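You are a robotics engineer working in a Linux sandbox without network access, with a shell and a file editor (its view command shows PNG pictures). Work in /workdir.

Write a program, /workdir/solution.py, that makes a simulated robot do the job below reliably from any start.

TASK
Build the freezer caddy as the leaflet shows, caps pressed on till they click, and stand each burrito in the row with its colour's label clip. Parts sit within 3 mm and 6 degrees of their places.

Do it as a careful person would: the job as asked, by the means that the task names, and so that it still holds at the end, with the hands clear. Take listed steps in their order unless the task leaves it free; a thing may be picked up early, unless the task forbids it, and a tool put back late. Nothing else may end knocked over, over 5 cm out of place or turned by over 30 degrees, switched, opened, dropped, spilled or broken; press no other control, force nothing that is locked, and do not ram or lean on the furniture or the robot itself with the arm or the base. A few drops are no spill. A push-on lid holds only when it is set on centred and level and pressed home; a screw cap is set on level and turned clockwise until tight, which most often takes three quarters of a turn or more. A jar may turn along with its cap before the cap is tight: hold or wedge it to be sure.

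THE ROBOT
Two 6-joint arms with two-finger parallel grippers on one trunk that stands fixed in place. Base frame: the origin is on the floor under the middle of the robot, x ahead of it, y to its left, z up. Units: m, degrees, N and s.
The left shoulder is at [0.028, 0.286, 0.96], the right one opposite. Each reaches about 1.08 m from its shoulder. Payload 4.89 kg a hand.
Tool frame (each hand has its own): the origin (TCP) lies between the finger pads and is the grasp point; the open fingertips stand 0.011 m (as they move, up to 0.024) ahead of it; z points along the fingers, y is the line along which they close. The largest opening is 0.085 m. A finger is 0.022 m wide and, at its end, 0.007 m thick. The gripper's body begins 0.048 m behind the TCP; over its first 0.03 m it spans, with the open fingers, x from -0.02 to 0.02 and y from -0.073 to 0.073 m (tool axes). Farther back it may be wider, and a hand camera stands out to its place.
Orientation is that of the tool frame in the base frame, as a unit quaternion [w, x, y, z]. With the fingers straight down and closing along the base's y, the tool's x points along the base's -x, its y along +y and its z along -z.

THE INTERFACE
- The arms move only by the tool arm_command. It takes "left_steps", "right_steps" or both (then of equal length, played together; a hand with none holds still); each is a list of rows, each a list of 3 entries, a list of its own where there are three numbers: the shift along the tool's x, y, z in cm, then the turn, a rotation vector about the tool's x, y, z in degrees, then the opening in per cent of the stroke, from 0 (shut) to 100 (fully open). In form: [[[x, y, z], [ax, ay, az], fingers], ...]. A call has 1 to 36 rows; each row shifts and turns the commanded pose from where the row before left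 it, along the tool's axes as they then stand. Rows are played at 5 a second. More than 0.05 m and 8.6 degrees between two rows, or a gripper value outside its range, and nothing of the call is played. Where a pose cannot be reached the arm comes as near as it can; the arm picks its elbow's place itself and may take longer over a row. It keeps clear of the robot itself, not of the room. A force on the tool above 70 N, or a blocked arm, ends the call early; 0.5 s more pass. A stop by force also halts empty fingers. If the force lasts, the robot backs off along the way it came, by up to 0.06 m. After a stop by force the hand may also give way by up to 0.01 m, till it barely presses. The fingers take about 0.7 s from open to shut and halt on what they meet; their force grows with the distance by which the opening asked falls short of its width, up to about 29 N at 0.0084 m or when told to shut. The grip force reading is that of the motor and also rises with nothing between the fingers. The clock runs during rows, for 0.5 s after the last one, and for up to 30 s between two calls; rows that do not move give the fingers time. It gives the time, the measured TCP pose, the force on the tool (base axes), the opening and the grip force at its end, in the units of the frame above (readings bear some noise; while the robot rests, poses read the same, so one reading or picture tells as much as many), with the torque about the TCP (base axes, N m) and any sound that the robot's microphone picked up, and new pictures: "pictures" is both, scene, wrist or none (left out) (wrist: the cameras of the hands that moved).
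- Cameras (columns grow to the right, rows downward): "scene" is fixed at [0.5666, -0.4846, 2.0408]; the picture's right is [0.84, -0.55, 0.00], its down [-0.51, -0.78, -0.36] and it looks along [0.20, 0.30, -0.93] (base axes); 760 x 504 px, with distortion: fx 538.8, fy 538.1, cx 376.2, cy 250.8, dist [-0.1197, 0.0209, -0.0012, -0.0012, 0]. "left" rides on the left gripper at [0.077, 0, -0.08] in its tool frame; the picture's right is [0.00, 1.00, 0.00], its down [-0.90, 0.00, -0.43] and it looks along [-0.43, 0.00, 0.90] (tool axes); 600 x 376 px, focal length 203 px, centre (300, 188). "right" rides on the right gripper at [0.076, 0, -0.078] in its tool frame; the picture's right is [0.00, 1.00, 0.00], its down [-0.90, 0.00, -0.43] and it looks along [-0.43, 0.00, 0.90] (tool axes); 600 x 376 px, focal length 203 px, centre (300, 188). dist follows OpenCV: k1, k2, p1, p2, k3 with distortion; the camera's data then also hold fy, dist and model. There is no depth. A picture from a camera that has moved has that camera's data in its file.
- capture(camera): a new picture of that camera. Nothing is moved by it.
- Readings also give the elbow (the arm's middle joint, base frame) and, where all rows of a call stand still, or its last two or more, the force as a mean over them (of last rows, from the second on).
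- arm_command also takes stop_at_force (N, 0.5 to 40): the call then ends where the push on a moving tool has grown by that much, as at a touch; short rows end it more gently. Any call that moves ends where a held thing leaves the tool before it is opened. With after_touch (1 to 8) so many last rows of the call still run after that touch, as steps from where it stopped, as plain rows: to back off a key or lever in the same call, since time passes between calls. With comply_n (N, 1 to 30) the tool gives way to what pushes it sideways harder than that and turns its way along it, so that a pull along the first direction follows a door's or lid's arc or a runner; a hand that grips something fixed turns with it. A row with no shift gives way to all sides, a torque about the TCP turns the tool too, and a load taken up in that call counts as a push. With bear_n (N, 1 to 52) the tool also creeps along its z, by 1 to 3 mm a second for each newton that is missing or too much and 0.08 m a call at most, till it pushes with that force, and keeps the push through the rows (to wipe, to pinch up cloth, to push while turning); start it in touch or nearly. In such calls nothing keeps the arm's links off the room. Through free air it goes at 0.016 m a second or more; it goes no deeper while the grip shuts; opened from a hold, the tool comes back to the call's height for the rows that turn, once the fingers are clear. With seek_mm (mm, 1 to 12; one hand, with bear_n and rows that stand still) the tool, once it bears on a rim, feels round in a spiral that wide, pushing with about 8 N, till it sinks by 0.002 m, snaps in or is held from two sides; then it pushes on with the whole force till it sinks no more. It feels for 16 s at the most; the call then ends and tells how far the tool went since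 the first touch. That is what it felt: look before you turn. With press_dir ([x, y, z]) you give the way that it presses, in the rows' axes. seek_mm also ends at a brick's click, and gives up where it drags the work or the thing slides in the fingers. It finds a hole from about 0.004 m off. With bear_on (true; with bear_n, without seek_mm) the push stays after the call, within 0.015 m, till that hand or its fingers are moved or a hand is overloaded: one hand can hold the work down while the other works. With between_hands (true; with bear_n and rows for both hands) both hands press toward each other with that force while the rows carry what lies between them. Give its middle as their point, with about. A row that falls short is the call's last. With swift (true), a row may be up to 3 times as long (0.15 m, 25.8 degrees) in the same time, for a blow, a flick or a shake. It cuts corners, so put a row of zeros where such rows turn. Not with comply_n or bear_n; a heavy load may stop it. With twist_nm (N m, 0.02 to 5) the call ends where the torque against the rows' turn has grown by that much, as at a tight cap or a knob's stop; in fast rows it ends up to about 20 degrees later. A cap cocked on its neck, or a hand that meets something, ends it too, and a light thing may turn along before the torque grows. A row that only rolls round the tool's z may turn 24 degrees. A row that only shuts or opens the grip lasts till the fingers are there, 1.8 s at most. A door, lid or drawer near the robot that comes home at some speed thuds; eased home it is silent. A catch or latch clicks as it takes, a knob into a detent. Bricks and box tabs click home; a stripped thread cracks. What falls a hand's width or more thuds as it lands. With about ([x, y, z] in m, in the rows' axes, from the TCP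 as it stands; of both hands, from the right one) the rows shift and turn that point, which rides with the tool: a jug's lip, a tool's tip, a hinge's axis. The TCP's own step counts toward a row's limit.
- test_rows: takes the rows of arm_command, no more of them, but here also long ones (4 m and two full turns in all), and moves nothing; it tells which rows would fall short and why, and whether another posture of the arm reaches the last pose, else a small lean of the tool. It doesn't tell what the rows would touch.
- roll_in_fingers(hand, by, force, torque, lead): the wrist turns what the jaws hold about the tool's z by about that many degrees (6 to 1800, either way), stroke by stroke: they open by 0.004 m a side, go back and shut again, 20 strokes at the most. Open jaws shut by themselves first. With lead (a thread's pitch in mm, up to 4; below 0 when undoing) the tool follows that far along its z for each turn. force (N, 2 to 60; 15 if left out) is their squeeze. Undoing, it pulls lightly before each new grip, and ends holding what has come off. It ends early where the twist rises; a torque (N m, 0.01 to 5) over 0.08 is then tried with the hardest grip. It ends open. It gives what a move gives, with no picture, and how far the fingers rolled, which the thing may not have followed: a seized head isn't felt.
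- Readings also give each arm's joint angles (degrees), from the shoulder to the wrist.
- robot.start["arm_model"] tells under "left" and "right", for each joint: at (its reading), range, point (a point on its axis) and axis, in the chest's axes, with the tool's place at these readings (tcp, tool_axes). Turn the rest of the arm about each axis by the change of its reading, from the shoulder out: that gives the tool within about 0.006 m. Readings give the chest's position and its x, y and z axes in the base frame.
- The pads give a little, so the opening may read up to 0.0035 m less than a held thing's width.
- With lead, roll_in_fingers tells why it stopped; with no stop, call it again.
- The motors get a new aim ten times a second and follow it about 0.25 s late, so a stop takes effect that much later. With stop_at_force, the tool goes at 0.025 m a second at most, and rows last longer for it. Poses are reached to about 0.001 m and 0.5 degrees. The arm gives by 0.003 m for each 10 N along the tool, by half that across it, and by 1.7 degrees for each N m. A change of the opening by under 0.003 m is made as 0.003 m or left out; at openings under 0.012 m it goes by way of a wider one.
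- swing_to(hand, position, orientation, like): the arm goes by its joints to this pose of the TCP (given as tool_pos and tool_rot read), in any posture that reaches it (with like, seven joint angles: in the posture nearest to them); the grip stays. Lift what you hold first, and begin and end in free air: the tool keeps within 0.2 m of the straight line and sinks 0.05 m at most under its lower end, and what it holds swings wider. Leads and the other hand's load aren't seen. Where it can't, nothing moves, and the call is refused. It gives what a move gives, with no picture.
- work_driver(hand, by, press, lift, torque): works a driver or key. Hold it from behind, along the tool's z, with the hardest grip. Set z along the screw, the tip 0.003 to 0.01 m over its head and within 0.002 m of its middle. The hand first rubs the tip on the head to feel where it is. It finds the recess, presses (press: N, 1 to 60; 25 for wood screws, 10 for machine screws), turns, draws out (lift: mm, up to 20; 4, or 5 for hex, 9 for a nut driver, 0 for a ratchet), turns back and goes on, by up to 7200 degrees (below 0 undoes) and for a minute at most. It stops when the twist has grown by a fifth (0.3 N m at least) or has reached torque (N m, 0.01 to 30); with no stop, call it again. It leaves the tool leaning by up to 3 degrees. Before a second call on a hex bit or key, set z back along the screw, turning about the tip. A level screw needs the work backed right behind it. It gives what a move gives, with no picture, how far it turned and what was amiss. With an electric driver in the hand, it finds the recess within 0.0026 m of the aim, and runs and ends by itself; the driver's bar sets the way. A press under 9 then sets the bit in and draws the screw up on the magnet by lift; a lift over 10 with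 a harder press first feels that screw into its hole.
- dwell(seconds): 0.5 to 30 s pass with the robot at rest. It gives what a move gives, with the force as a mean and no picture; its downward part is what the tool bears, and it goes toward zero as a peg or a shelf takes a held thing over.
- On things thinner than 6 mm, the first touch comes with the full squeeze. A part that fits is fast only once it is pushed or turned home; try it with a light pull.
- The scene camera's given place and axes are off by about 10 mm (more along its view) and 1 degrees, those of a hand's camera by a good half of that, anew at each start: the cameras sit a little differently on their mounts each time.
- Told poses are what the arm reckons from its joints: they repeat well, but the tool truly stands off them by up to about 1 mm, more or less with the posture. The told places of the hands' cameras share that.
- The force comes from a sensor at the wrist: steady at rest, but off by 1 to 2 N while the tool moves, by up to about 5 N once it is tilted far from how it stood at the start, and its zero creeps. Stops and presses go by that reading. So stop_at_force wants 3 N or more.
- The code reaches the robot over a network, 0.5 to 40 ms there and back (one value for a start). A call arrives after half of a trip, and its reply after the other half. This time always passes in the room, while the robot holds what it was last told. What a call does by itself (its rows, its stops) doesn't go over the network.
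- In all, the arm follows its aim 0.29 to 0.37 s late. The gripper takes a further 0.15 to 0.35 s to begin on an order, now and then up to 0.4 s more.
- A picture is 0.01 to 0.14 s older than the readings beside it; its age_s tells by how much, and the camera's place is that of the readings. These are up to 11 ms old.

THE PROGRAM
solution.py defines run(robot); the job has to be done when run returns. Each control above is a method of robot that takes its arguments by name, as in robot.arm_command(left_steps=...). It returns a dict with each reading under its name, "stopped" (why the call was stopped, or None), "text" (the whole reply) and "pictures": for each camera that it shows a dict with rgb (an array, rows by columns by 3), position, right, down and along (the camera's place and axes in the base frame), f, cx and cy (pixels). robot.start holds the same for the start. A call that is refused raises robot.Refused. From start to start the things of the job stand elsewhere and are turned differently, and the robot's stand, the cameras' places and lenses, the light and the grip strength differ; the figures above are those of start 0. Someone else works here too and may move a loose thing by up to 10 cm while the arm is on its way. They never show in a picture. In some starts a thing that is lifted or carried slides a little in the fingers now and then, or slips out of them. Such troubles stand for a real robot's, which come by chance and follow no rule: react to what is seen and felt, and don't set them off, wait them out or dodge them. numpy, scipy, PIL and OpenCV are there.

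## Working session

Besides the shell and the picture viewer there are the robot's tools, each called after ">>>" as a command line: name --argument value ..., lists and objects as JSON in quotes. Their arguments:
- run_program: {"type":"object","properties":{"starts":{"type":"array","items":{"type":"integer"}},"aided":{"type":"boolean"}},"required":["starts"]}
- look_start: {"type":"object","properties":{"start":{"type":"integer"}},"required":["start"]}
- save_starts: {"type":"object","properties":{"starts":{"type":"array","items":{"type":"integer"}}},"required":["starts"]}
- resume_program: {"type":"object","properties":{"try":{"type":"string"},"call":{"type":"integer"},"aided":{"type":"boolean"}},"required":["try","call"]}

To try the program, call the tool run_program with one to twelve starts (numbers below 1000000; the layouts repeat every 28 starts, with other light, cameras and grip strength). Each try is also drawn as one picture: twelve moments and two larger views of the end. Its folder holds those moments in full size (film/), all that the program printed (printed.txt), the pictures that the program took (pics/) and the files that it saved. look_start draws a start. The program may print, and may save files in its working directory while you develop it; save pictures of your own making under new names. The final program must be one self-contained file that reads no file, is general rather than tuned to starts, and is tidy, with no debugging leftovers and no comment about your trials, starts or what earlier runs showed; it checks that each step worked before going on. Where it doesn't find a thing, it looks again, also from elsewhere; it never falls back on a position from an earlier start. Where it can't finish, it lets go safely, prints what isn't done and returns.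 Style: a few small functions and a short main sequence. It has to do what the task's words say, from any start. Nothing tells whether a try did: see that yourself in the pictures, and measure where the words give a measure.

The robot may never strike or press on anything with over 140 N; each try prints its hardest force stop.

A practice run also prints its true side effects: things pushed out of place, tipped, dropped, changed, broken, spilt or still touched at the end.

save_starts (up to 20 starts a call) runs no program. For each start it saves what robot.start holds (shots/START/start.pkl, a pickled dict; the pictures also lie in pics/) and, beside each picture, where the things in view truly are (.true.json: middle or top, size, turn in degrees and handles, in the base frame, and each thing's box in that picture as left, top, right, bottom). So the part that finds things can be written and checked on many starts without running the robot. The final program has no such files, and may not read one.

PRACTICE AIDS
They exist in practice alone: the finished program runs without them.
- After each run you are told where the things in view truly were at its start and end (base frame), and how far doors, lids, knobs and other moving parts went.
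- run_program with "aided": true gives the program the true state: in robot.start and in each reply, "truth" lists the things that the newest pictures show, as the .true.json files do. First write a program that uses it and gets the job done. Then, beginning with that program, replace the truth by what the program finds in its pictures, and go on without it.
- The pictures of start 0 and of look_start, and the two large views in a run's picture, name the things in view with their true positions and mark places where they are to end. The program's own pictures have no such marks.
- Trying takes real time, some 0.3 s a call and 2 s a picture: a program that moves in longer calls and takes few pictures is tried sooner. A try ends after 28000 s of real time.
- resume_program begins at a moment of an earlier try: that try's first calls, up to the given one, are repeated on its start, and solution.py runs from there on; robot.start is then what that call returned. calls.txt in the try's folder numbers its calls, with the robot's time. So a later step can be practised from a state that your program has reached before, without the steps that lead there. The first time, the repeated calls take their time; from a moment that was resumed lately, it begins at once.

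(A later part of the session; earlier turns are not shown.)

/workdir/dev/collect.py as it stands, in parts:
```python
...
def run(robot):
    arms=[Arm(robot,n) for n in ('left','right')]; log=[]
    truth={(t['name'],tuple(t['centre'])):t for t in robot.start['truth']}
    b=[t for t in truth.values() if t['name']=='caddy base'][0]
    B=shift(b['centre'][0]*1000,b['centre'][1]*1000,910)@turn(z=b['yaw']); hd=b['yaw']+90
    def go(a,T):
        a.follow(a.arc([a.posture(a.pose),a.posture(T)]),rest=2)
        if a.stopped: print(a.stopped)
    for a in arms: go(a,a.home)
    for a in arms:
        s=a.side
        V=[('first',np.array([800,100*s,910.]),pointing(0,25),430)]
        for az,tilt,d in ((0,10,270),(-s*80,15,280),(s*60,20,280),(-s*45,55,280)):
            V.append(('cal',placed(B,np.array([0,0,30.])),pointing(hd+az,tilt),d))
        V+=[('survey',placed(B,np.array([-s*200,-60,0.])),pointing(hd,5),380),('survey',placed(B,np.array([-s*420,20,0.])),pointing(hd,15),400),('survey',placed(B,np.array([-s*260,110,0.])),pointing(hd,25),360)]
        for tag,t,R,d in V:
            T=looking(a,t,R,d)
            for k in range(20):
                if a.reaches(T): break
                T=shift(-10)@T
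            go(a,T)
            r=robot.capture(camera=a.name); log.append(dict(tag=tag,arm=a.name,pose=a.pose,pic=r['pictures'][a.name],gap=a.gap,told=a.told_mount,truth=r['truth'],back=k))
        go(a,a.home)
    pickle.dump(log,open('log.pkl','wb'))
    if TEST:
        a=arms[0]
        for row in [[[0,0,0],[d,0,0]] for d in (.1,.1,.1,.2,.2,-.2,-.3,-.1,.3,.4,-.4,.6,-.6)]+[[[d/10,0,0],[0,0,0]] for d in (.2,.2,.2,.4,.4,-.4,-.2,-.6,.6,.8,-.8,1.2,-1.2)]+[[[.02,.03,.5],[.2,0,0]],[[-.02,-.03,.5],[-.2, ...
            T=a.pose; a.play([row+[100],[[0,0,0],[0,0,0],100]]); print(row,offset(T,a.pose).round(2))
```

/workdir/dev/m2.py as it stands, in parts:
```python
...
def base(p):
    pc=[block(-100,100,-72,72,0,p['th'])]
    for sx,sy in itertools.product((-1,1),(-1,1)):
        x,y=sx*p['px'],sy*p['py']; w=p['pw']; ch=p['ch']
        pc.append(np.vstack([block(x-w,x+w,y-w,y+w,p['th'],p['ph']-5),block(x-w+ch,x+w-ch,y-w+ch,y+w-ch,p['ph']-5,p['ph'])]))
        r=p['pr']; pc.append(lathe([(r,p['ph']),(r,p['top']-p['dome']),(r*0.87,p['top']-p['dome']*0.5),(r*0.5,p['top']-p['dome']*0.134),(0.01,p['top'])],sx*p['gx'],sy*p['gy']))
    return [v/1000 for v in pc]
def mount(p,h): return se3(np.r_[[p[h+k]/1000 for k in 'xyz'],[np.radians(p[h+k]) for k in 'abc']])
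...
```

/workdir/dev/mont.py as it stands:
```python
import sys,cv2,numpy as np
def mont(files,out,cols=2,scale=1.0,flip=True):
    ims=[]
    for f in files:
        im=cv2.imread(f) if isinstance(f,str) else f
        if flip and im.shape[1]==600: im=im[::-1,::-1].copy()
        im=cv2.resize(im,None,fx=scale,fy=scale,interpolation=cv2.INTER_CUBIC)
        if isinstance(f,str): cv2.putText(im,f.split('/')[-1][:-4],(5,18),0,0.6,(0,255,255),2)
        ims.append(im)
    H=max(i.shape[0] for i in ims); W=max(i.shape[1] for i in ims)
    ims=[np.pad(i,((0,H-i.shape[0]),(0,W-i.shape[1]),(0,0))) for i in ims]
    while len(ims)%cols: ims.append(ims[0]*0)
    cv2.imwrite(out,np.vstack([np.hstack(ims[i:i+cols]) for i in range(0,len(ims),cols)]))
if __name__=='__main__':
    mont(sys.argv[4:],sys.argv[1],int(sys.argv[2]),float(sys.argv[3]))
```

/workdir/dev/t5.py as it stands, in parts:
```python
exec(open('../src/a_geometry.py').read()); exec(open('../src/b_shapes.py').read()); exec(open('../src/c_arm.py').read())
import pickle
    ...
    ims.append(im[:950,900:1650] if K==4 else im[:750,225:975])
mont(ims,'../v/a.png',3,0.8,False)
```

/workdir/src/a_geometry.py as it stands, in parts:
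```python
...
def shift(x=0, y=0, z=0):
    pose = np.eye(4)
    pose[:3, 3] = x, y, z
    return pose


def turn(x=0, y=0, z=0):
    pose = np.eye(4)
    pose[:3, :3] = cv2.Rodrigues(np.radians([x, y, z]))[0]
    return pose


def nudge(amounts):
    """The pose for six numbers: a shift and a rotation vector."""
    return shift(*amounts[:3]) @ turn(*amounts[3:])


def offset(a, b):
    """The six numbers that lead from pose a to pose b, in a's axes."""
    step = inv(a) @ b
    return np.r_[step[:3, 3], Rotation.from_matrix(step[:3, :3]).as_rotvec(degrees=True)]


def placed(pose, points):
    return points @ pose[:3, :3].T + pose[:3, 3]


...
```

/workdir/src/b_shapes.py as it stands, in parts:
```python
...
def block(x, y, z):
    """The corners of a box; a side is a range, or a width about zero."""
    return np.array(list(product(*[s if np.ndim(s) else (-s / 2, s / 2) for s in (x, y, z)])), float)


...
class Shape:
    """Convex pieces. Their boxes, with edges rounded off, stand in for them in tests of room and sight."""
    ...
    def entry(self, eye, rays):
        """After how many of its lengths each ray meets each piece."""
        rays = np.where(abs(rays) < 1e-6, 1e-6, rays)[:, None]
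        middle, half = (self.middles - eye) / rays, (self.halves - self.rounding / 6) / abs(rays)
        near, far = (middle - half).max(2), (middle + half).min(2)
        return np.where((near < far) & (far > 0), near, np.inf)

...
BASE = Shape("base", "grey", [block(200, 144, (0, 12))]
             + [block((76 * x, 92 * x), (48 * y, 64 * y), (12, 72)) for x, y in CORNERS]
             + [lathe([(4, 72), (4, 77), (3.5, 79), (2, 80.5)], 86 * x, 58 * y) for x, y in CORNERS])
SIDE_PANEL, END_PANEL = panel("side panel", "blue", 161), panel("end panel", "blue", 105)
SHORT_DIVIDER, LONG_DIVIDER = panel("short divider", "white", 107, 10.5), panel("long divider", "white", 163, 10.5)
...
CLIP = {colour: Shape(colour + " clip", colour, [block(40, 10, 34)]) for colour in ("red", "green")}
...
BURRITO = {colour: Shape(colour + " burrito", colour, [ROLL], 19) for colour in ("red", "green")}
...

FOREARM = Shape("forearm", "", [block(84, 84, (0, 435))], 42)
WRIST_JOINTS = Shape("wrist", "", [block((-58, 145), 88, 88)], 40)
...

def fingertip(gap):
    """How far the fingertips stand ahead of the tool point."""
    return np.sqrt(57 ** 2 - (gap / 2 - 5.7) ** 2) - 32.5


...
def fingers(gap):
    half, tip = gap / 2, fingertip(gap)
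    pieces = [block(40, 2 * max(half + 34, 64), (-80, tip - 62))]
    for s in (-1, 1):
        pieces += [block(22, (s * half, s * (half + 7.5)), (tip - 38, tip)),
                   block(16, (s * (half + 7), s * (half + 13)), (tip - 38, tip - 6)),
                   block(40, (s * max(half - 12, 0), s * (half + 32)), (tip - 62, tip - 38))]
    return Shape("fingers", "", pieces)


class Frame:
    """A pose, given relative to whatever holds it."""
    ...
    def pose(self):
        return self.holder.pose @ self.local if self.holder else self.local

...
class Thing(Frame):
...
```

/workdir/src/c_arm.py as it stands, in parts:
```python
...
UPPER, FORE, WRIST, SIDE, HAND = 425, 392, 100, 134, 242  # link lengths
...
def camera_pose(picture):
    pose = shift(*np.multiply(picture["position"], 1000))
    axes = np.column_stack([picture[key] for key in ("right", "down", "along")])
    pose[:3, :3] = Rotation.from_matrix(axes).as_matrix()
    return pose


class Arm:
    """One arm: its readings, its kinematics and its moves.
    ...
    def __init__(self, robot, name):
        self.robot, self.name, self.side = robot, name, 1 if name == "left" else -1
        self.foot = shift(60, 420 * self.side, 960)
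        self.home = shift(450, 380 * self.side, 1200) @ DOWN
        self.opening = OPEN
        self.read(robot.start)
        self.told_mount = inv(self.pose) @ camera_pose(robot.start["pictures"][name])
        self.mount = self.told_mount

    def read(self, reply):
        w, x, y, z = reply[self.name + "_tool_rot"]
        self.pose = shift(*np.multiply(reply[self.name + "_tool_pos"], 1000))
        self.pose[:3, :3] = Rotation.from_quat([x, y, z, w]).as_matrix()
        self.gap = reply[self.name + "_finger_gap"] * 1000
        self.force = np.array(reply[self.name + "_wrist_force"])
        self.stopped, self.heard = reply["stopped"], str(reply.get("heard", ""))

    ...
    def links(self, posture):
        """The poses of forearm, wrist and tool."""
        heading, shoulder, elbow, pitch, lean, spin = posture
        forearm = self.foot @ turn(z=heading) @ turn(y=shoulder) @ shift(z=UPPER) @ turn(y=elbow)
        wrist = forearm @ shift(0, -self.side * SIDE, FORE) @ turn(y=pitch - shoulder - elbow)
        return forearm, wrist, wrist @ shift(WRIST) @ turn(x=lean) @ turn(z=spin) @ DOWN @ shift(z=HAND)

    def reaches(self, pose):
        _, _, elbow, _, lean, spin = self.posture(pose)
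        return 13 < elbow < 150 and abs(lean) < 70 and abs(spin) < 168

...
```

View /workdir/v/a.png

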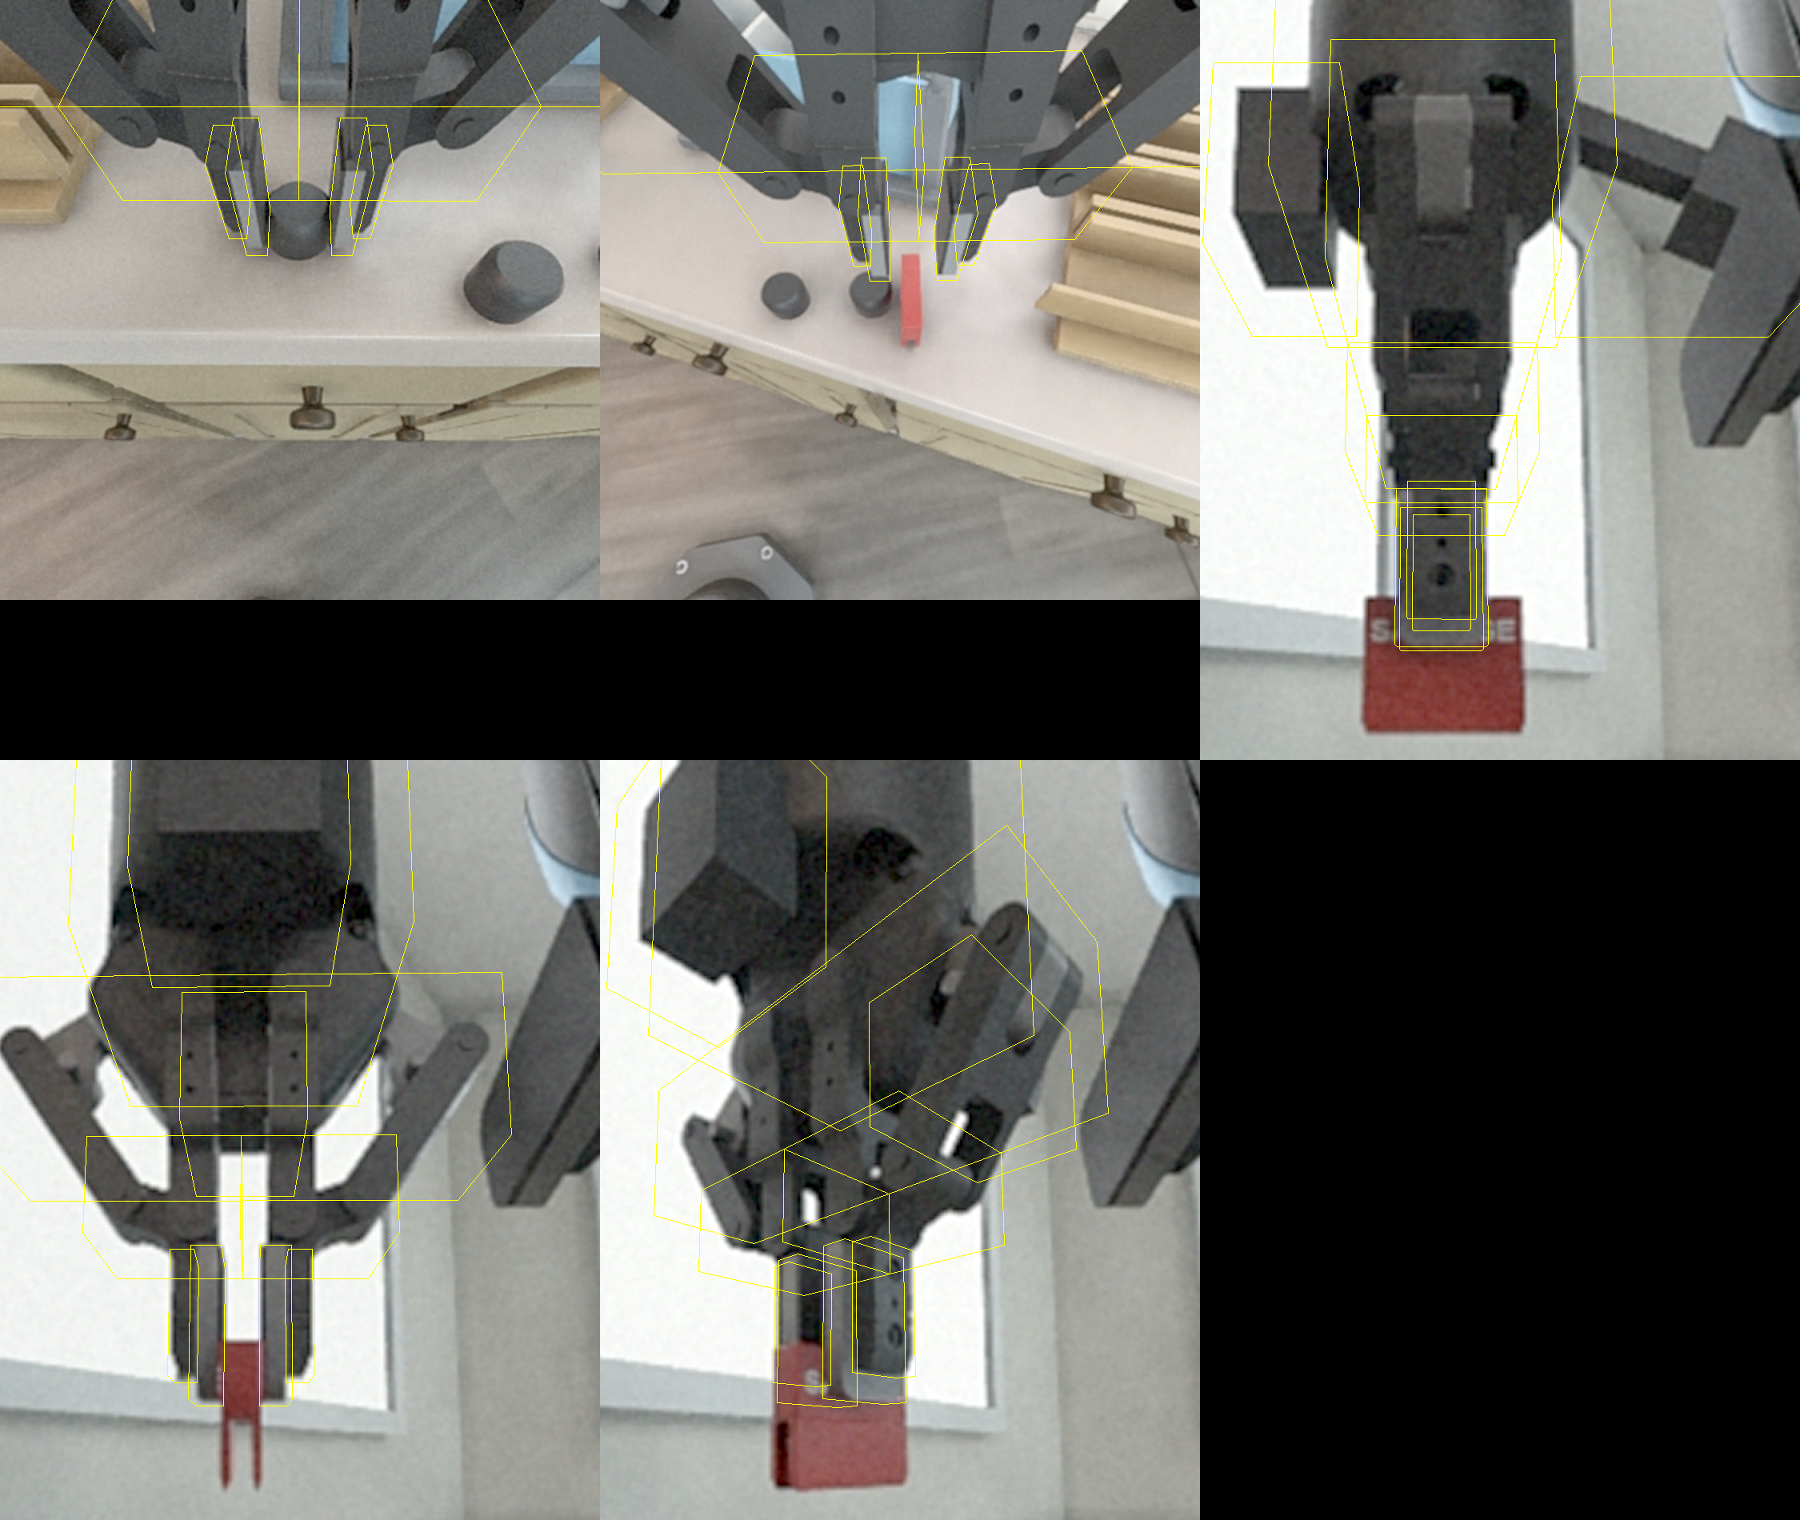

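```bash
cd /workdir; python3 - <<'E'
s=open('src/b_shapes.py').read()
a=s.index('FOREARM = '); b=s.index('def fingertip')
s=s[:a]+'''FOREARM = Shape("forearm", "", [block(80, 80, (0, 435))], 40)
WRIST_BEAM = Shape("wrist", "", [block(84, 230, 84)], 38)
WRIST_JOINT = Shape("wrist", "", [block((-58, 142), 84, 84), ], 34)
PALM = Shape("palm", "", [block(78, 78, (-300, -74))], 30)
FITTINGS = Shape("camera and plug", "", [block((35, 100), 42, (-118, -72)), block((-57, -26), 38, (-122, -74))], 3)


'''+s[b:]
a=s.index('    pieces = [block(40, 2 * max'); b=s.index('    return Shape("fingers"')
s=s[:a]+'''    pieces = [block(40, max(gap + 62, 124), (-80, tip - 66))]
    for s in (-1, 1):
        pieces += [block(22, (s * half, s * (half + 7)), (tip - 38, tip)),
                   block(15, (s * (half + 6), s * (half + 12.5)), (tip - 38, tip - 6)),
                   block(34, (s * half * 0.75, s * (half + 27)), (tip - 51, tip - 39)),
                   block(39, (s * half * 0.4, s * (half + 36)), (tip - 66, tip - 51))]
'''+s[b:]
s=s.replace('[block((-58, 142), 84, 84), ]','[block((-58, 142), 84, 84)]')
open('src/b_shapes.py','w').write(s)
s=open('src/c_arm.py').read()
s=s.replace('self.mount = self.told_mount','self.mount = Frame(self.told_mount)')
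s=s.replace('''    def reaches(self''','''    def body(self, posture, gap):
        """The arm's parts, the fingers first."""
        forearm, wrist, tool = self.links(posture)
        return [Thing(fingers(round(gap)), tool), Thing(FITTINGS, tool), Thing(PALM, tool), Thing(WRIST_JOINT, wrist),
                Thing(WRIST_BEAM, wrist @ shift(y=self.side * SIDE / 2)), Thing(FOREARM, forearm)]

    def reaches(self''')
open('src/c_arm.py','w').write(s)
E
cat > src/d_vision.py <<'E'


# ---------------------------------------------------------------- seeing

def sample(image, pixels):
    pixels = pixels.astype("f4")
    return cv2.remap(image, pixels[..., 0], pixels[..., 1], cv2.INTER_LINEAR, borderMode=cv2.BORDER_REPLICATE)


class View(Frame):
    """A picture from a hand camera; its pose is that of the tool."""

    def __init__(self, arm, picture, robot_parts):
        tool = camera_pose(picture) @ inv(arm.told_mount)
        tool[:3, 3] = arm.pose[:3, 3]
        super().__init__(tool)
        self.mount = arm.mount
        self.focal, self.centre = picture["f"], np.array([picture["cx"], picture["cy"]])
        self.robot_parts = robot_parts + [Thing(fingers(round(arm.gap)), tool)]
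        self.rgb = picture["rgb"].astype("f4")
        self.size = np.array(self.rgb.shape[1::-1])

    @property
    def camera(self):
        return self.pose @ self.mount.local

    def project(self, pose, points):
        seen = placed(inv(self.camera) @ pose, points)
        return seen[..., :2] / np.maximum(seen[..., 2:], 5) * self.focal + self.centre

    def cover(self, things):
        """The pixels that these things cover."""
        mask = np.zeros(self.rgb.shape[:2], "u1")
        for thing in things:
            for piece in thing.shape.pieces:
                if placed(inv(self.camera) @ thing.pose, piece)[:, 2].min() > 0:
                    cv2.fillConvexPoly(mask, cv2.convexHull(self.project(thing.pose, piece).round().astype("i4")), 1)
        return mask

    def depths(self, thing, pixels):
        """How far along the view each piece of a thing lies at these pixels."""
        camera = inv(thing.pose) @ self.camera
        rays = np.c_[(pixels - self.centre) / self.focal, np.ones(len(pixels))]
        return thing.shape.entry(camera[:3, 3], rays @ camera[:3, :3].T)

    def outline(self, thing, others):
        """Points of a thing that show on its outline, and the outline's normals in the picture."""
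        points, normals, owners = [np.zeros((0, 3))], [np.zeros((0, 2))], [np.zeros(0, int)]
        to_camera = inv(self.camera) @ thing.pose
        for index, piece in enumerate(thing.shape.pieces):
            if placed(to_camera, piece)[:, 2].min() < 15:
                continue
            pixels = self.project(thing.pose, piece)
            hull = cv2.convexHull(pixels.astype("f4"), returnPoints=False)[:, 0]
            hull = np.r_[hull, hull[0]]
            sides = np.diff(pixels[hull], axis=0)
            run = np.r_[0, np.cumsum(norm(sides, axis=1))]
            place = np.interp(np.arange(1, run[-1], max(2.5, run[-1] / 160)), run, np.arange(len(run)))
            side, share = place.astype(int), place[:, None] % 1
            points.append(piece[hull[side]] * (1 - share) + piece[hull[side + 1]] * share)
            normals.append(sides[side, ::-1] * [1, -1] / np.diff(run)[side, None])
            owners.append(np.full(len(side), index))
        points, normals, owners = np.vstack(points), np.vstack(normals), np.concatenate(owners)
        pixels, depth = self.project(thing.pose, points), placed(to_camera, points)[:, 2]
        own = self.depths(thing, pixels + 2 * normals)
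        own[np.arange(len(own)), owners] = np.inf
        shown = np.isinf(own.min(1)) & (abs(pixels - self.size / 2) < self.size / 2 - 6).all(1)
        for other in others + self.robot_parts:
            if other is not thing and shown.any():
                behind = np.inf if other.shape.colour == thing.shape.colour else depth[shown] - 1
                inner, outer = (self.depths(other, (pixels + out * normals)[shown]).min(1) for out in (-2, 2.5))
                shown[shown] = (inner >= depth[shown] - 1) & (outer >= behind)
        return points[shown], normals[shown]

    def edges(self, thing, others, reach):
        """Outline points and normals, where the picture shows their edge, and whether it does."""
        points, normals = self.outline(thing, others)
        pixels = self.project(thing.pose, points)
        if not len(points):
            return points, normals, pixels, np.zeros(0, bool)
        along = np.arange(-reach - 1, reach + 1.1, 0.25)
        lines = pixels[:, None] + along[:, None] * normals[:, None]
        image = self.channel(thing.shape.colour)
        profile = sum(sample(image, lines + (aside * normals[:, ::-1] * [1, -1])[:, None]) for aside in (-1, 0, 1)) / 3
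        fall = profile[:, :-6] - profile[:, 6:]
        best = fall[:, 1:-1].argmax(1) + 1
        before, peak, after = (fall[np.arange(len(best)), best + i] for i in (-1, 0, 1))
        place = along[best + 3] + np.clip((after - before) / np.maximum(2 * peak - before - after, 1e-6) / 8, -.2, .2)
        return points, normals, pixels + place[:, None] * normals, (peak > 0.12) & (peak >= np.maximum(before, after))


def fit(views, things, others, loose, reaches=(5, 3, 2, 1.5)):
    """Adjust the loose frames until the things' outlines lie on the pictures' edges.

    loose maps each frame to how far its six numbers may be off. Returns the share of the outline that matches."""
    start = [frame.local for frame in loose]
    spread = np.concatenate(list(loose.values()))
    steps = np.diag(spread)[spread > 0]
    state = np.zeros(len(steps))

    def misses(state):
        for frame, local, amounts in zip(loose, start, (state @ steps).reshape(-1, 6)):
            frame.local = local @ nudge(amounts)
        return np.concatenate([((view.project(thing.pose, points) - seen) * normals).sum(1)
                               for view, thing, points, normals, seen, _ in edges])

    for reach in reaches:
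        edges = [(view, thing, *view.edges(thing, others, reach)) for view in views for thing in things]
        found = np.concatenate([edge[-1] for edge in edges])
        miss = misses(state)
        slopes = np.column_stack([misses(state + 0.01 * axis) - miss for axis in np.eye(len(state))]) / 0.01
        change = np.zeros(len(state))
        for _ in range(8):
            weighted = slopes.T * found / (1 + ((miss + slopes @ change) * 4 / reach) ** 2) / 0.8 ** 2
            change = -np.linalg.solve(weighted @ slopes + np.eye(len(state)), weighted @ miss + state)
        state += change
        miss = misses(state)
    return (found & (abs(miss) < 1)).sum() / max(len(found), 20)
E
cat > dev/off.py <<'E'
import glob,pickle,sys,os,time
for f in sorted(glob.glob('/workdir/src/*.py')): exec(compile(open(f).read(),f,'exec'))
sys.path.insert(0,'/workdir/dev'); sys.path.insert(0,'/workdir')
from mont import mont
np.set_printoptions(suppress=True,linewidth=200,precision=2)
def truth(s):
    import json
    out={}
    for c in ('scene','left','right'):
        for t in json.load(open(f'/workdir/shots/{s}/pics/000_{c}.true.json'))['things']: out[(t['name'],tuple(t['centre']))]=t
    return list(out.values())
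class FakeRobot:
    def __init__(s,k): s.start=pickle.load(open(f'/workdir/shots/{k}/start.pkl','rb'))
LOGS={int(f.split('start')[1].split('/')[0]):f for f in sorted(glob.glob('/workdir/runs/01[01]*/log.pkl'))}
def load(k):
    L=pickle.load(open(LOGS[k],'rb')); arms={n:Arm(FakeRobot(k),n) for n in ('left','right')}; V=[]
    for l in L:
        a=arms[l['arm']]; a.pose=l['pose']; a.gap=l['gap']; v=View(a,l['pic'],[]); v.tag=l['tag']; v.arm=a; v.raw=l['pic']['rgb']; V.append(v)
    return arms,V
def true_things(k):
    out=[]; T=truth(k); b=[t for t in T if t['name']=='caddy base'][0]; nclip=0
    for t in T:
        P=shift(*np.array(t['centre'])*1000)@turn(z=t['yaw']); n=t['name']
        if n=='caddy base': out.append(Thing(BASE,P@shift(z=-41)))
        elif n=='frozen burrito': out.append(Thing(BURRITO['red' if t['centre'][1]>b['centre'][1] else 'green'],P@turn(x=90)))
        elif n=='label clip': out.append(Thing(CLIP['red'],P@turn(x=t['tilt'])))
        else: out.append(Thing({s.name:s for s in (SIDE_PANEL,END_PANEL,SHORT_DIVIDER,LONG_DIVIDER)}[n],P))
    return out
def draw(v,things,others=None,K=2,reach=1.5,crop=None):
    im=cv2.resize(v.raw[...,::-1],None,fx=K,fy=K,interpolation=cv2.INTER_CUBIC)
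    for t in things:
        p,n,seen,ok=v.edges(t,things if others is None else others,reach); uv=v.project(t.pose,p); e=((uv-seen)*n).sum(1)
        for q,e_,o in zip(uv,e,ok): cv2.circle(im,tuple(np.round(q*K+K/2-.5).astype(int)),1,(255,0,255) if not o else (0,255,0) if abs(e_)<0.5 else (0,0,255) if e_>0 else (255,0,0),-1)
    return im[::-1,::-1].copy()
E
cat > dev/t6.py <<'E'
from off import *
View.channel=lambda s,c:-s.rgb.mean(2)/80
out={}
for k in LOGS:
    arms,V=load(k); TT=true_things(k); base=[t for t in TT if t.shape is BASE][0]; B0=base.local
    for n,a in arms.items():
        base.local=B0; vs=[v for v in V if v.arm is a and v.tag in('cal','first')]; t=time.time()
        q=fit(vs,[base],TT,{base:[3,3,3,0,0,2],a.mount:[8,8,8,1,1,1]},(12,12,8,5,3,2,1.5,1.5))
        print(k,n,round(q,2),offset(B0,base.local),offset(a.told_mount,a.mount.local),round(time.time()-t,1))
        out[k,n]=(a.mount.local,base.local)
pickle.dump(out,open('cal.pkl','wb'))
E
cd dev; python3 t6.py
```

```text
19 left 0.63 [-0.04  0.38 -0.29  0.    0.   -0.4 ] [-1.03 -3.76  0.88  0.25 -0.31 -0.23] 0.5
19 right 0.75 [ 0.22  0.64 -2.38  0.    0.   -0.01] [ -1.9   -3.51 -11.12  -0.34   0.18  -0.18] 0.4
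0 left 0.65 [-0.33  1.35 -1.52  0.    0.   -0.3 ] [ 0.6   1.6  11.88  0.5  -0.03 -0.26] 0.4
0 right 0.72 [-0.29  0.82  2.39  0.    0.   -0.07] [ -2.6   -1.11 -18.81  -0.7    0.31   0.03] 0.4
11 left 0.73 [-0.08  0.56 -1.35  0.    0.   -0.27] [ 5.31 -0.3   7.24 -0.37  0.19  0.45] 0.4
11 right 0.58 [ 0.14  0.19 -0.22  0.    0.   -0.11] [-3.49  2.72 -7.65 -0.84 -0.05 -0.35] 0.4
14 left 0.62 [ 1.37 -0.14 -2.31  0.    0.   -0.45] [-5.31  5.77 -8.41  0.28  0.41  0.37] 0.4
14 right 0.76 [ 1.3   0.76 -1.4   0.    0.   -0.15] [-3.19 -0.62  2.4  -0.21 -0.15 -0.3 ] 0.4
15 left 0.78 [-0.35  0.75 -2.34  0.    0.   -0.4 ] [ 3.91 -2.02 -3.48  0.24  0.32  0.28] 0.4
15 right 0.65 [-1.9   0.65 -0.55  0.    0.   -0.  ] [-0.94  0.56  2.79 -0.02 -0.5  -0.22] 0.4
18 left 0.75 [-0.82  0.12 -1.52  0.    0.    0.4 ] [-0.37  5.29  7.25  0.15  0.18 -0.33] 0.4
18 right 0.69 [-0.11 -0.27 -2.9   0.    0.    0.08] [ 3.56 -1.35 -7.24  0.65  0.19 -0.13] 0.4
22 left 0.7 [-0.04  0.76 -3.01  0.    0.   -0.01] [ 0.34  5.57 -6.27  0.38  0.27 -0.37] 0.4
22 right 0.67 [ 0.28  0.69 -1.32  0.    0.   -0.26] [ 6.55 -0.77  3.7  -0.46 -0.04 -0.21] 0.4
23 left 0.65 [-1.03  0.57 -3.52  0.    0.   -0.33] [-0.64  5.85 -0.44  0.51  0.15  0.09] 0.4
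23 right 0.64 [ 0.27  0.45 -1.61  0.    0.   -0.23] [ 2.7  -5.22  7.06 -0.04 -0.05 -0.08] 0.4
26 left 0.59 [-0.72  0.86 -1.33  0.    0.   -0.69] [ 6.53  3.49  6.94  0.32 -0.53  0.45] 0.4
26 right 0.64 [-0.91 -0.19 -0.64  0.    0.   -0.11] [ 2.63  0.41 -5.67  0.35 -0.33  0.37] 0.4
3 left 0.66 [-0.14  0.24 -2.33  0.    0.   -0.24] [-1.32 -2.45  4.81  0.04  0.12 -0.34] 0.4
3 right 0.67 [-1.62  1.68  1.82  0.    0.    0.31] [ 5.31  6.49 -5.57 -0.4   0.65 -0.04] 0.4
9 left 0.73 [-0.44 -0.21 -2.55  0.    0.   -0.24] [ 2.25 -3.29  4.63  0.12  0.26 -0.22] 0.4
9 right 0.69 [ 0.78 -0.06 -1.33  0.    0.   -0.52] [ 0.67  1.28  1.32  0.25 -0.43  0.54] 0.4
```

```bash
cd /workdir/dev; cat > t7.py <<'E'
from off import *
View.channel=lambda s,c:-s.rgb.mean(2)/80
cal=pickle.load(open('cal.pkl','rb')); ims=[]; 
for k,i in ((3,10),(23,1),(26,12),(15,3)):
    arms,V=load(k); v=V[i]; v.mount.local,B=cal[k,v.arm.name]; base=Thing(BASE,B)
    uv=v.project(B,BASE.corners); c=np.array([599,375])-uv.mean(0); x,y=int(c[0]),int(np.clip(c[1],95,376-95))
    raw=v.raw[::-1,::-1].astype('f4'); ref=np.median(raw[220:].reshape(-1,3),0); n=raw/ref
    for im in (raw[...,::-1],np.repeat((128+(n[...,2]-n[...,0])*500)[...,None],3,2),np.repeat((128+np.log(n[...,2]/n[...,0]+1e-3)*350)[...,None],3,2)):
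        ims.append(np.clip(im,0,255).astype('u1')[y-95:y+95,x-100:x+100])
mont(ims,'../v/a.png',3,2.7,False)
E
python3 t7.py
```

```text
/workdir/dev/t7.py:8: RuntimeWarning: divide by zero encountered in divide
  for im in (raw[...,::-1],np.repeat((128+(n[...,2]-n[...,0])*500)[...,None],3,2),np.repeat((128+np.log(n[...,2]/n[...,0]+1e-3)*350)[...,None],3,2)):
/workdir/dev/t7.py:8: RuntimeWarning: invalid value encountered in divide
  for im in (raw[...,::-1],np.repeat((128+(n[...,2]-n[...,0])*500)[...,None],3,2),np.repeat((128+np.log(n[...,2]/n[...,0]+1e-3)*350)[...,None],3,2)):
/workdir/dev/t7.py:9: RuntimeWarning: invalid value encountered in cast
  ims.append(np.clip(im,0,255).astype('u1')[y-95:y+95,x-100:x+100])
```

View /workdir/v/a.png

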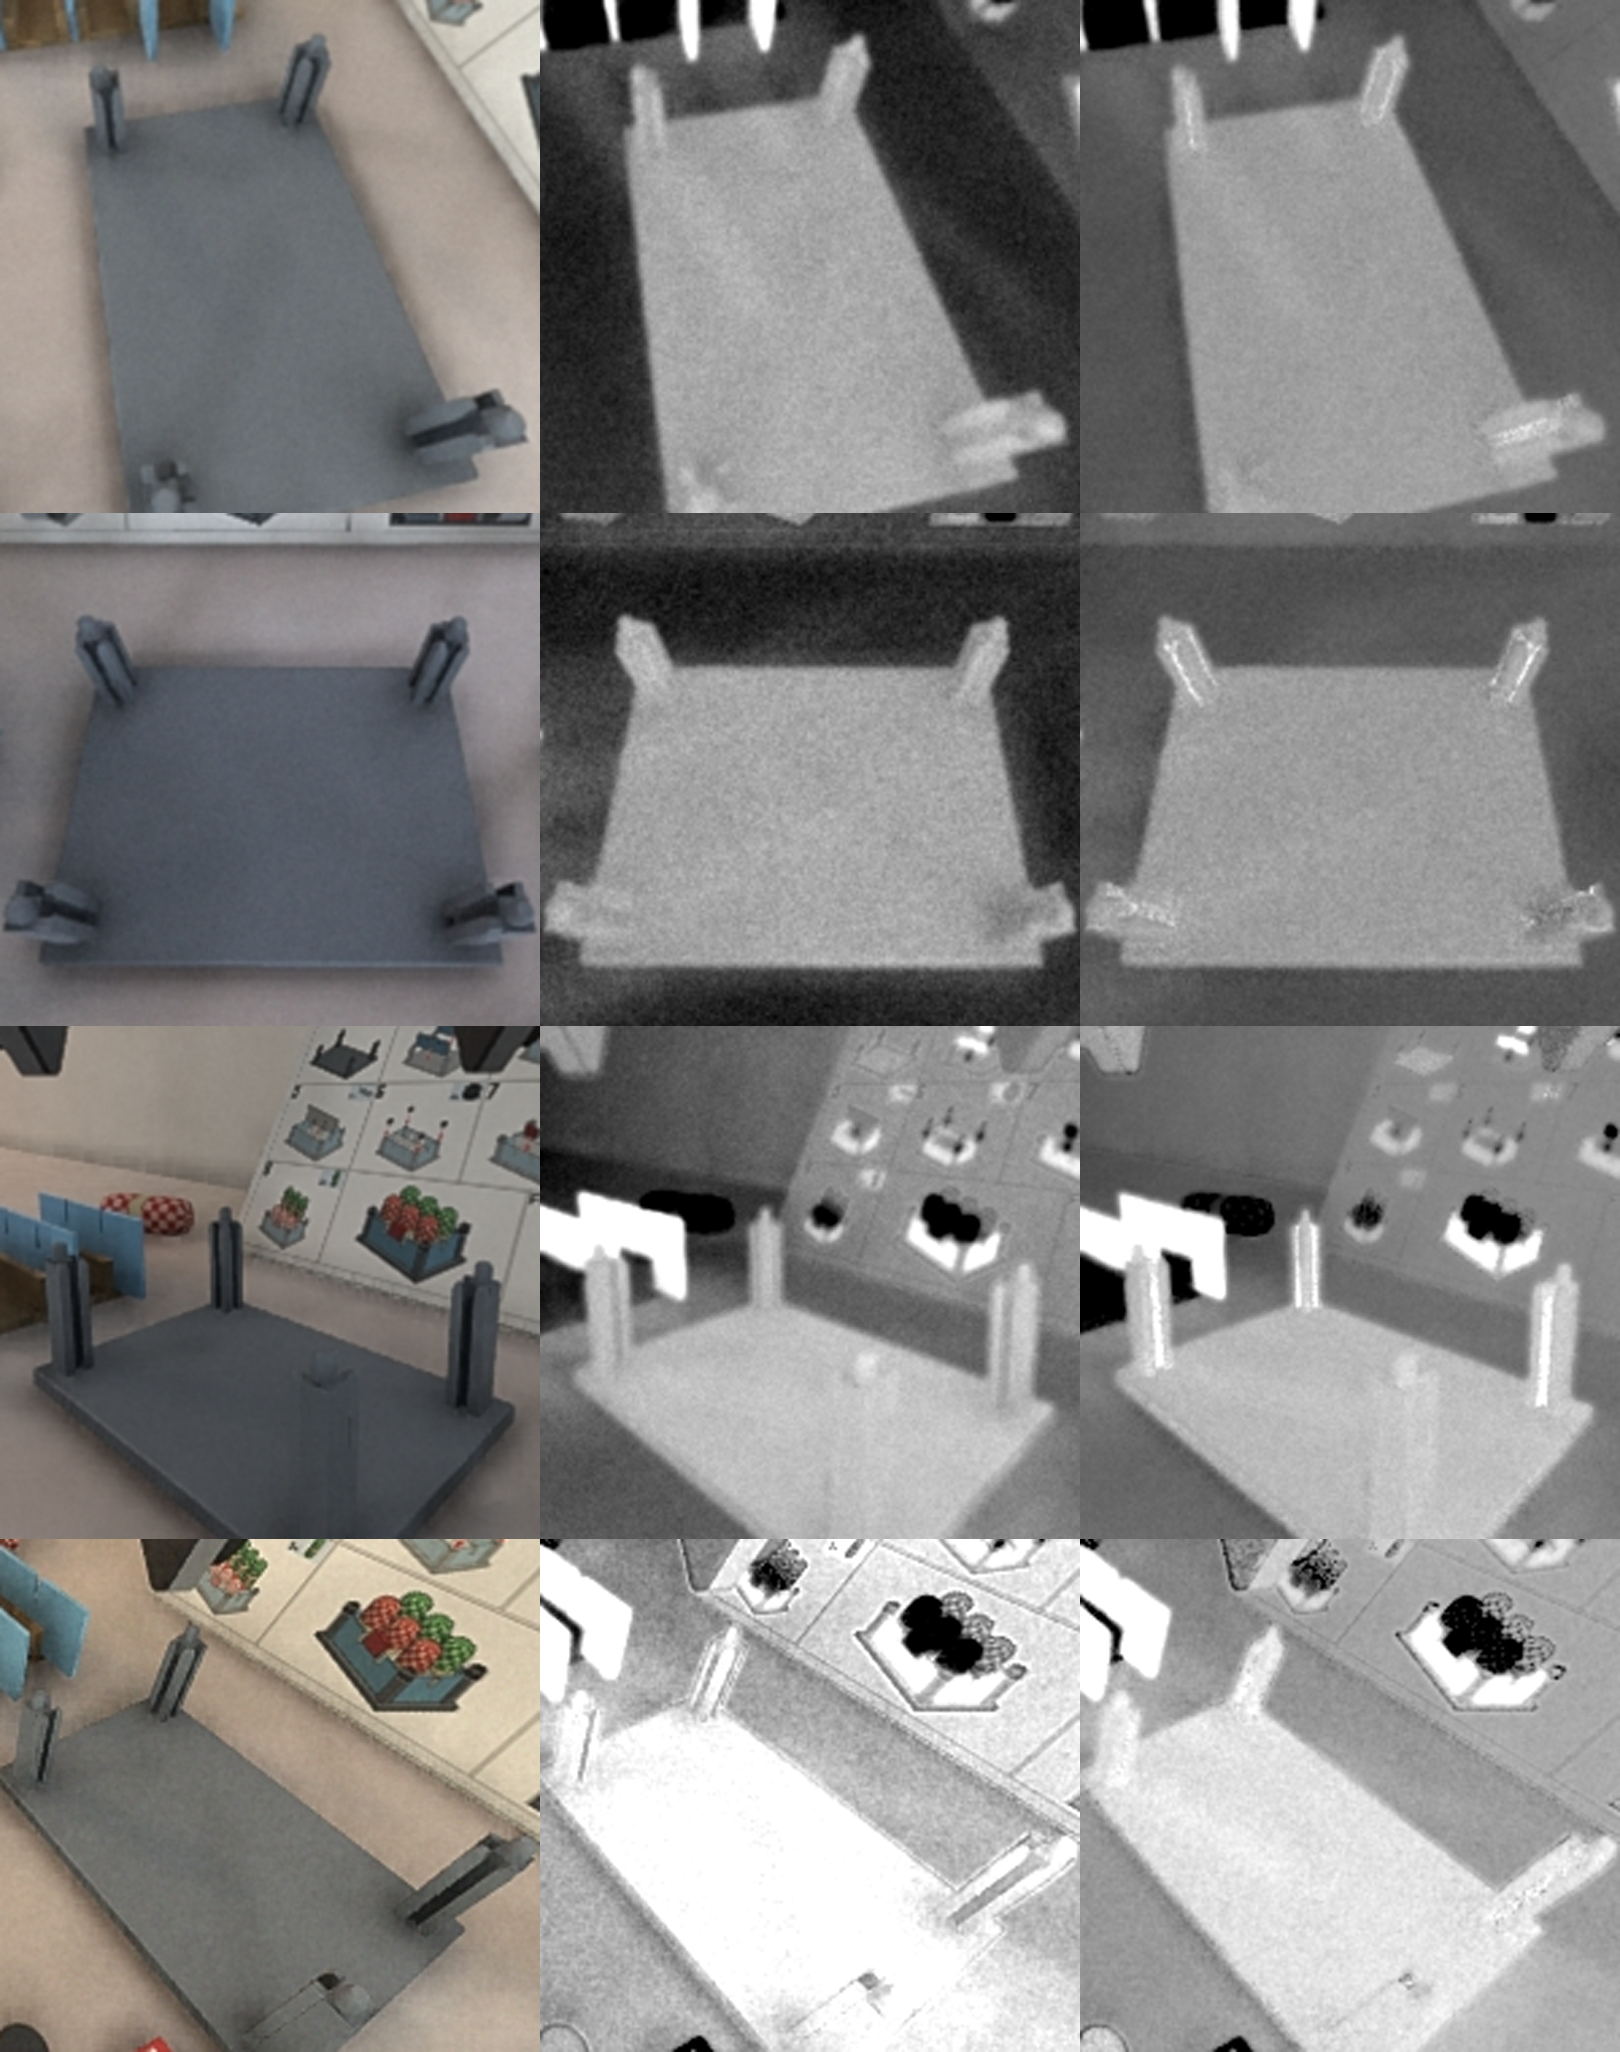

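```bash
cd /workdir/dev; cat > t8.py <<'E'
from off import *
cal=pickle.load(open('cal.pkl','rb')); rows={}
for k in LOGS:
    arms,V=load(k); TT=true_things(k); line=[]
    for v in V:
        v.mount.local,B=cal[k,v.arm.name]
        P=np.array([(x,y,0) for x in range(-80,81,10) for y in (110,125,140)],float); uv=v.project(B,P); ok=(uv[:,1]<200)&(uv[:,0]>0)&(uv[:,0]<600)&(uv[:,1]>0)
        line.append(np.median(sample(v.rgb,uv[ok][None])[0],0).astype(int) if ok.sum()>10 else None)
    print(k,' '.join('-' if l is None else '%d,%d,%d'%tuple(l) for l in line[:6]),'|',' '.join('-' if l is None else '%d,%d,%d'%tuple(l) for l in line[8:14]))
    for v in V:
        if v.tag!='survey' and v.tag!='first': continue
        ref=np.median(V[0 if v.arm.side>0 else 8].rgb[60:200,150:450].reshape(-1,3),0)
        B=cal[k,v.arm.name][1]; hid=cv2.dilate(v.cover(v.robot_parts),np.ones((9,9)))
        n=cv2.GaussianBlur(v.rgb,(0,0),0.8)/ref
        cnt=v.cover([Thing(Shape('','',[block(1000,(-180,150),1)]),B)])&(1-cv2.dilate(v.cover(TT+[Thing(RACK,B@shift(s*225,-45)) for s in(-1,1)]),np.ones((9,9))))
        rows.setdefault('counter',[]).append(n[(cnt>0)&(hid==0)][::20])
        for t in TT:
            m=cv2.erode(v.cover([t]),np.ones((3,3)))&(1-v.cover([o for o in TT if o is not t]))&(1-hid)
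            if 'panel' in t.shape.name or 'divider' in t.shape.name: m&=1-v.cover([Thing(RACK,B@shift(s*225,-45)) for s in(-1,1)])
            rows.setdefault(t.shape.name if 'burrito' in t.shape.name or 'clip' in t.shape.name else t.shape.colour,[]).append(n[m>0])
        m=cv2.erode(v.cover([Thing(RACK,B@shift(-225,-45))]),np.ones((5,5)))&(1-cv2.dilate(v.cover(TT),np.ones((5,5))))&(1-hid); rows.setdefault('wood',[]).append(n[m>0])
ims=[]
for name,r in rows.items():
    r=np.vstack(r)+1e-3; Y=r.mean(1); a=(r[:,0]-r[:,1])/Y; b=(r[:,2]-r[:,1])/Y
    print(name,len(r),'Y',np.percentile(Y,[2,25,50,75,98]),'r-g',np.percentile(a,[2,25,50,75,98]),'b-g',np.percentile(b,[2,25,50,75,98]))
    for (p,q,rg) in ((a,b,[[-1.2,1.6],[-1,1]]),(Y,b-a,[[0,2],[-1,1]])):
        H=np.histogram2d(p,q,(280,200),rg)[0].T[::-1]; im=cv2.applyColorMap((np.log1p(H)/np.log1p(H.max())*255).astype('u1'),cv2.COLORMAP_INFERNO); im[100]=90; im[:,120 if p is a else 140]=90; cv2.putText(im,name,(3,14),0,.5,(255,255,255)); ims.append(im)
mont(ims,'../v/a.png',4,1.3,False)
E
python3 t8.py
```

```text
19 137,125,113 141,131,119 152,142,131 117,106,94 100,91,82 - | 142,137,129 - 133,127,120 129,123,116 145,139,131 -
0 124,115,104 - 141,132,122 122,112,100 94,86,77 - | 144,132,120 134,123,113 143,130,120 145,135,126 133,122,111 -
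11 129,117,111 - 138,128,124 126,115,108 90,82,78 - | 115,116,116 106,108,108 104,104,103 119,120,122 104,103,102 -
14 153,139,125 141,129,117 155,144,134 125,115,101 113,103,92 - | 163,157,144 - 156,150,138 149,144,132 154,149,135 -
15 188,169,151 - 201,182,166 174,154,136 144,126,110 - | 184,172,169 179,167,168 173,160,159 184,175,178 184,172,170 -
18 171,149,135 - 190,169,155 174,151,136 150,130,116 - | 177,157,150 - 151,134,128 162,144,138 155,138,130 -
22 132,122,115 137,128,121 138,130,126 120,111,103 105,98,91 - | 134,132,128 152,152,151 136,134,130 149,148,145 141,140,135 -
23 136,130,132 144,138,141 151,147,150 128,122,123 113,108,108 - | 127,121,121 - 122,117,116 125,119,119 127,122,122 -
26 132,127,123 117,114,111 121,119,117 124,119,115 85,81,78 - | 133,123,118 130,121,118 128,118,113 133,124,119 122,113,107 -
3 163,156,147 173,167,157 178,172,165 167,161,150 115,109,102 - | 179,167,157 182,172,165 172,161,152 178,167,159 175,163,154 164,154,145
9 144,128,123 - 162,146,142 142,125,118 112,99,93 - | 170,158,148 169,160,151 156,146,136 163,154,148 155,144,135 -
counter 138619 Y [0.47 0.96 1.09 1.2  1.43] r-g [-0.05 -0.01  0.02  0.04  0.11] b-g [-0.09 -0.03  0.    0.02  0.06]
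grey 924953 Y [0.37 0.65 0.73 0.82 0.97] r-g [-0.14 -0.11 -0.09 -0.08 -0.02] b-g [0.02 0.08 0.1  0.11 0.14]
blue 176117 Y [0.44 0.7  0.86 1.02 1.27] r-g [-0.37 -0.33 -0.3  -0.25  0.01] b-g [-0.08  0.16  0.2   0.23  0.26]
white 105010 Y [0.64 1.1  1.29 1.48 1.8 ] r-g [-0.1  -0.07 -0.06 -0.04  0.04] b-g [-0.08  0.01  0.02  0.04  0.06]
red clip 43400 Y [0.31 0.54 0.64 0.75 1.17] r-g [-0.79 -0.46  0.39  0.96  1.31] b-g [-0.68 -0.39 -0.06 -0.01  0.05]
red burrito 253670 Y [0.49 0.7  0.93 1.17 1.4 ] r-g [0.01 0.25 0.42 0.72 1.34] b-g [-0.22 -0.1  -0.07 -0.05 -0.01]
green burrito 200645 Y [0.48 0.72 0.98 1.22 1.48] r-g [-0.82 -0.43 -0.3  -0.22 -0.01] b-g [-0.64 -0.36 -0.25 -0.18 -0.13]
wood 151944 Y [0.26 0.37 0.45 0.59 0.95] r-g [0.05 0.17 0.21 0.25 0.32] b-g [-0.41 -0.33 -0.29 -0.26 -0.09]
```

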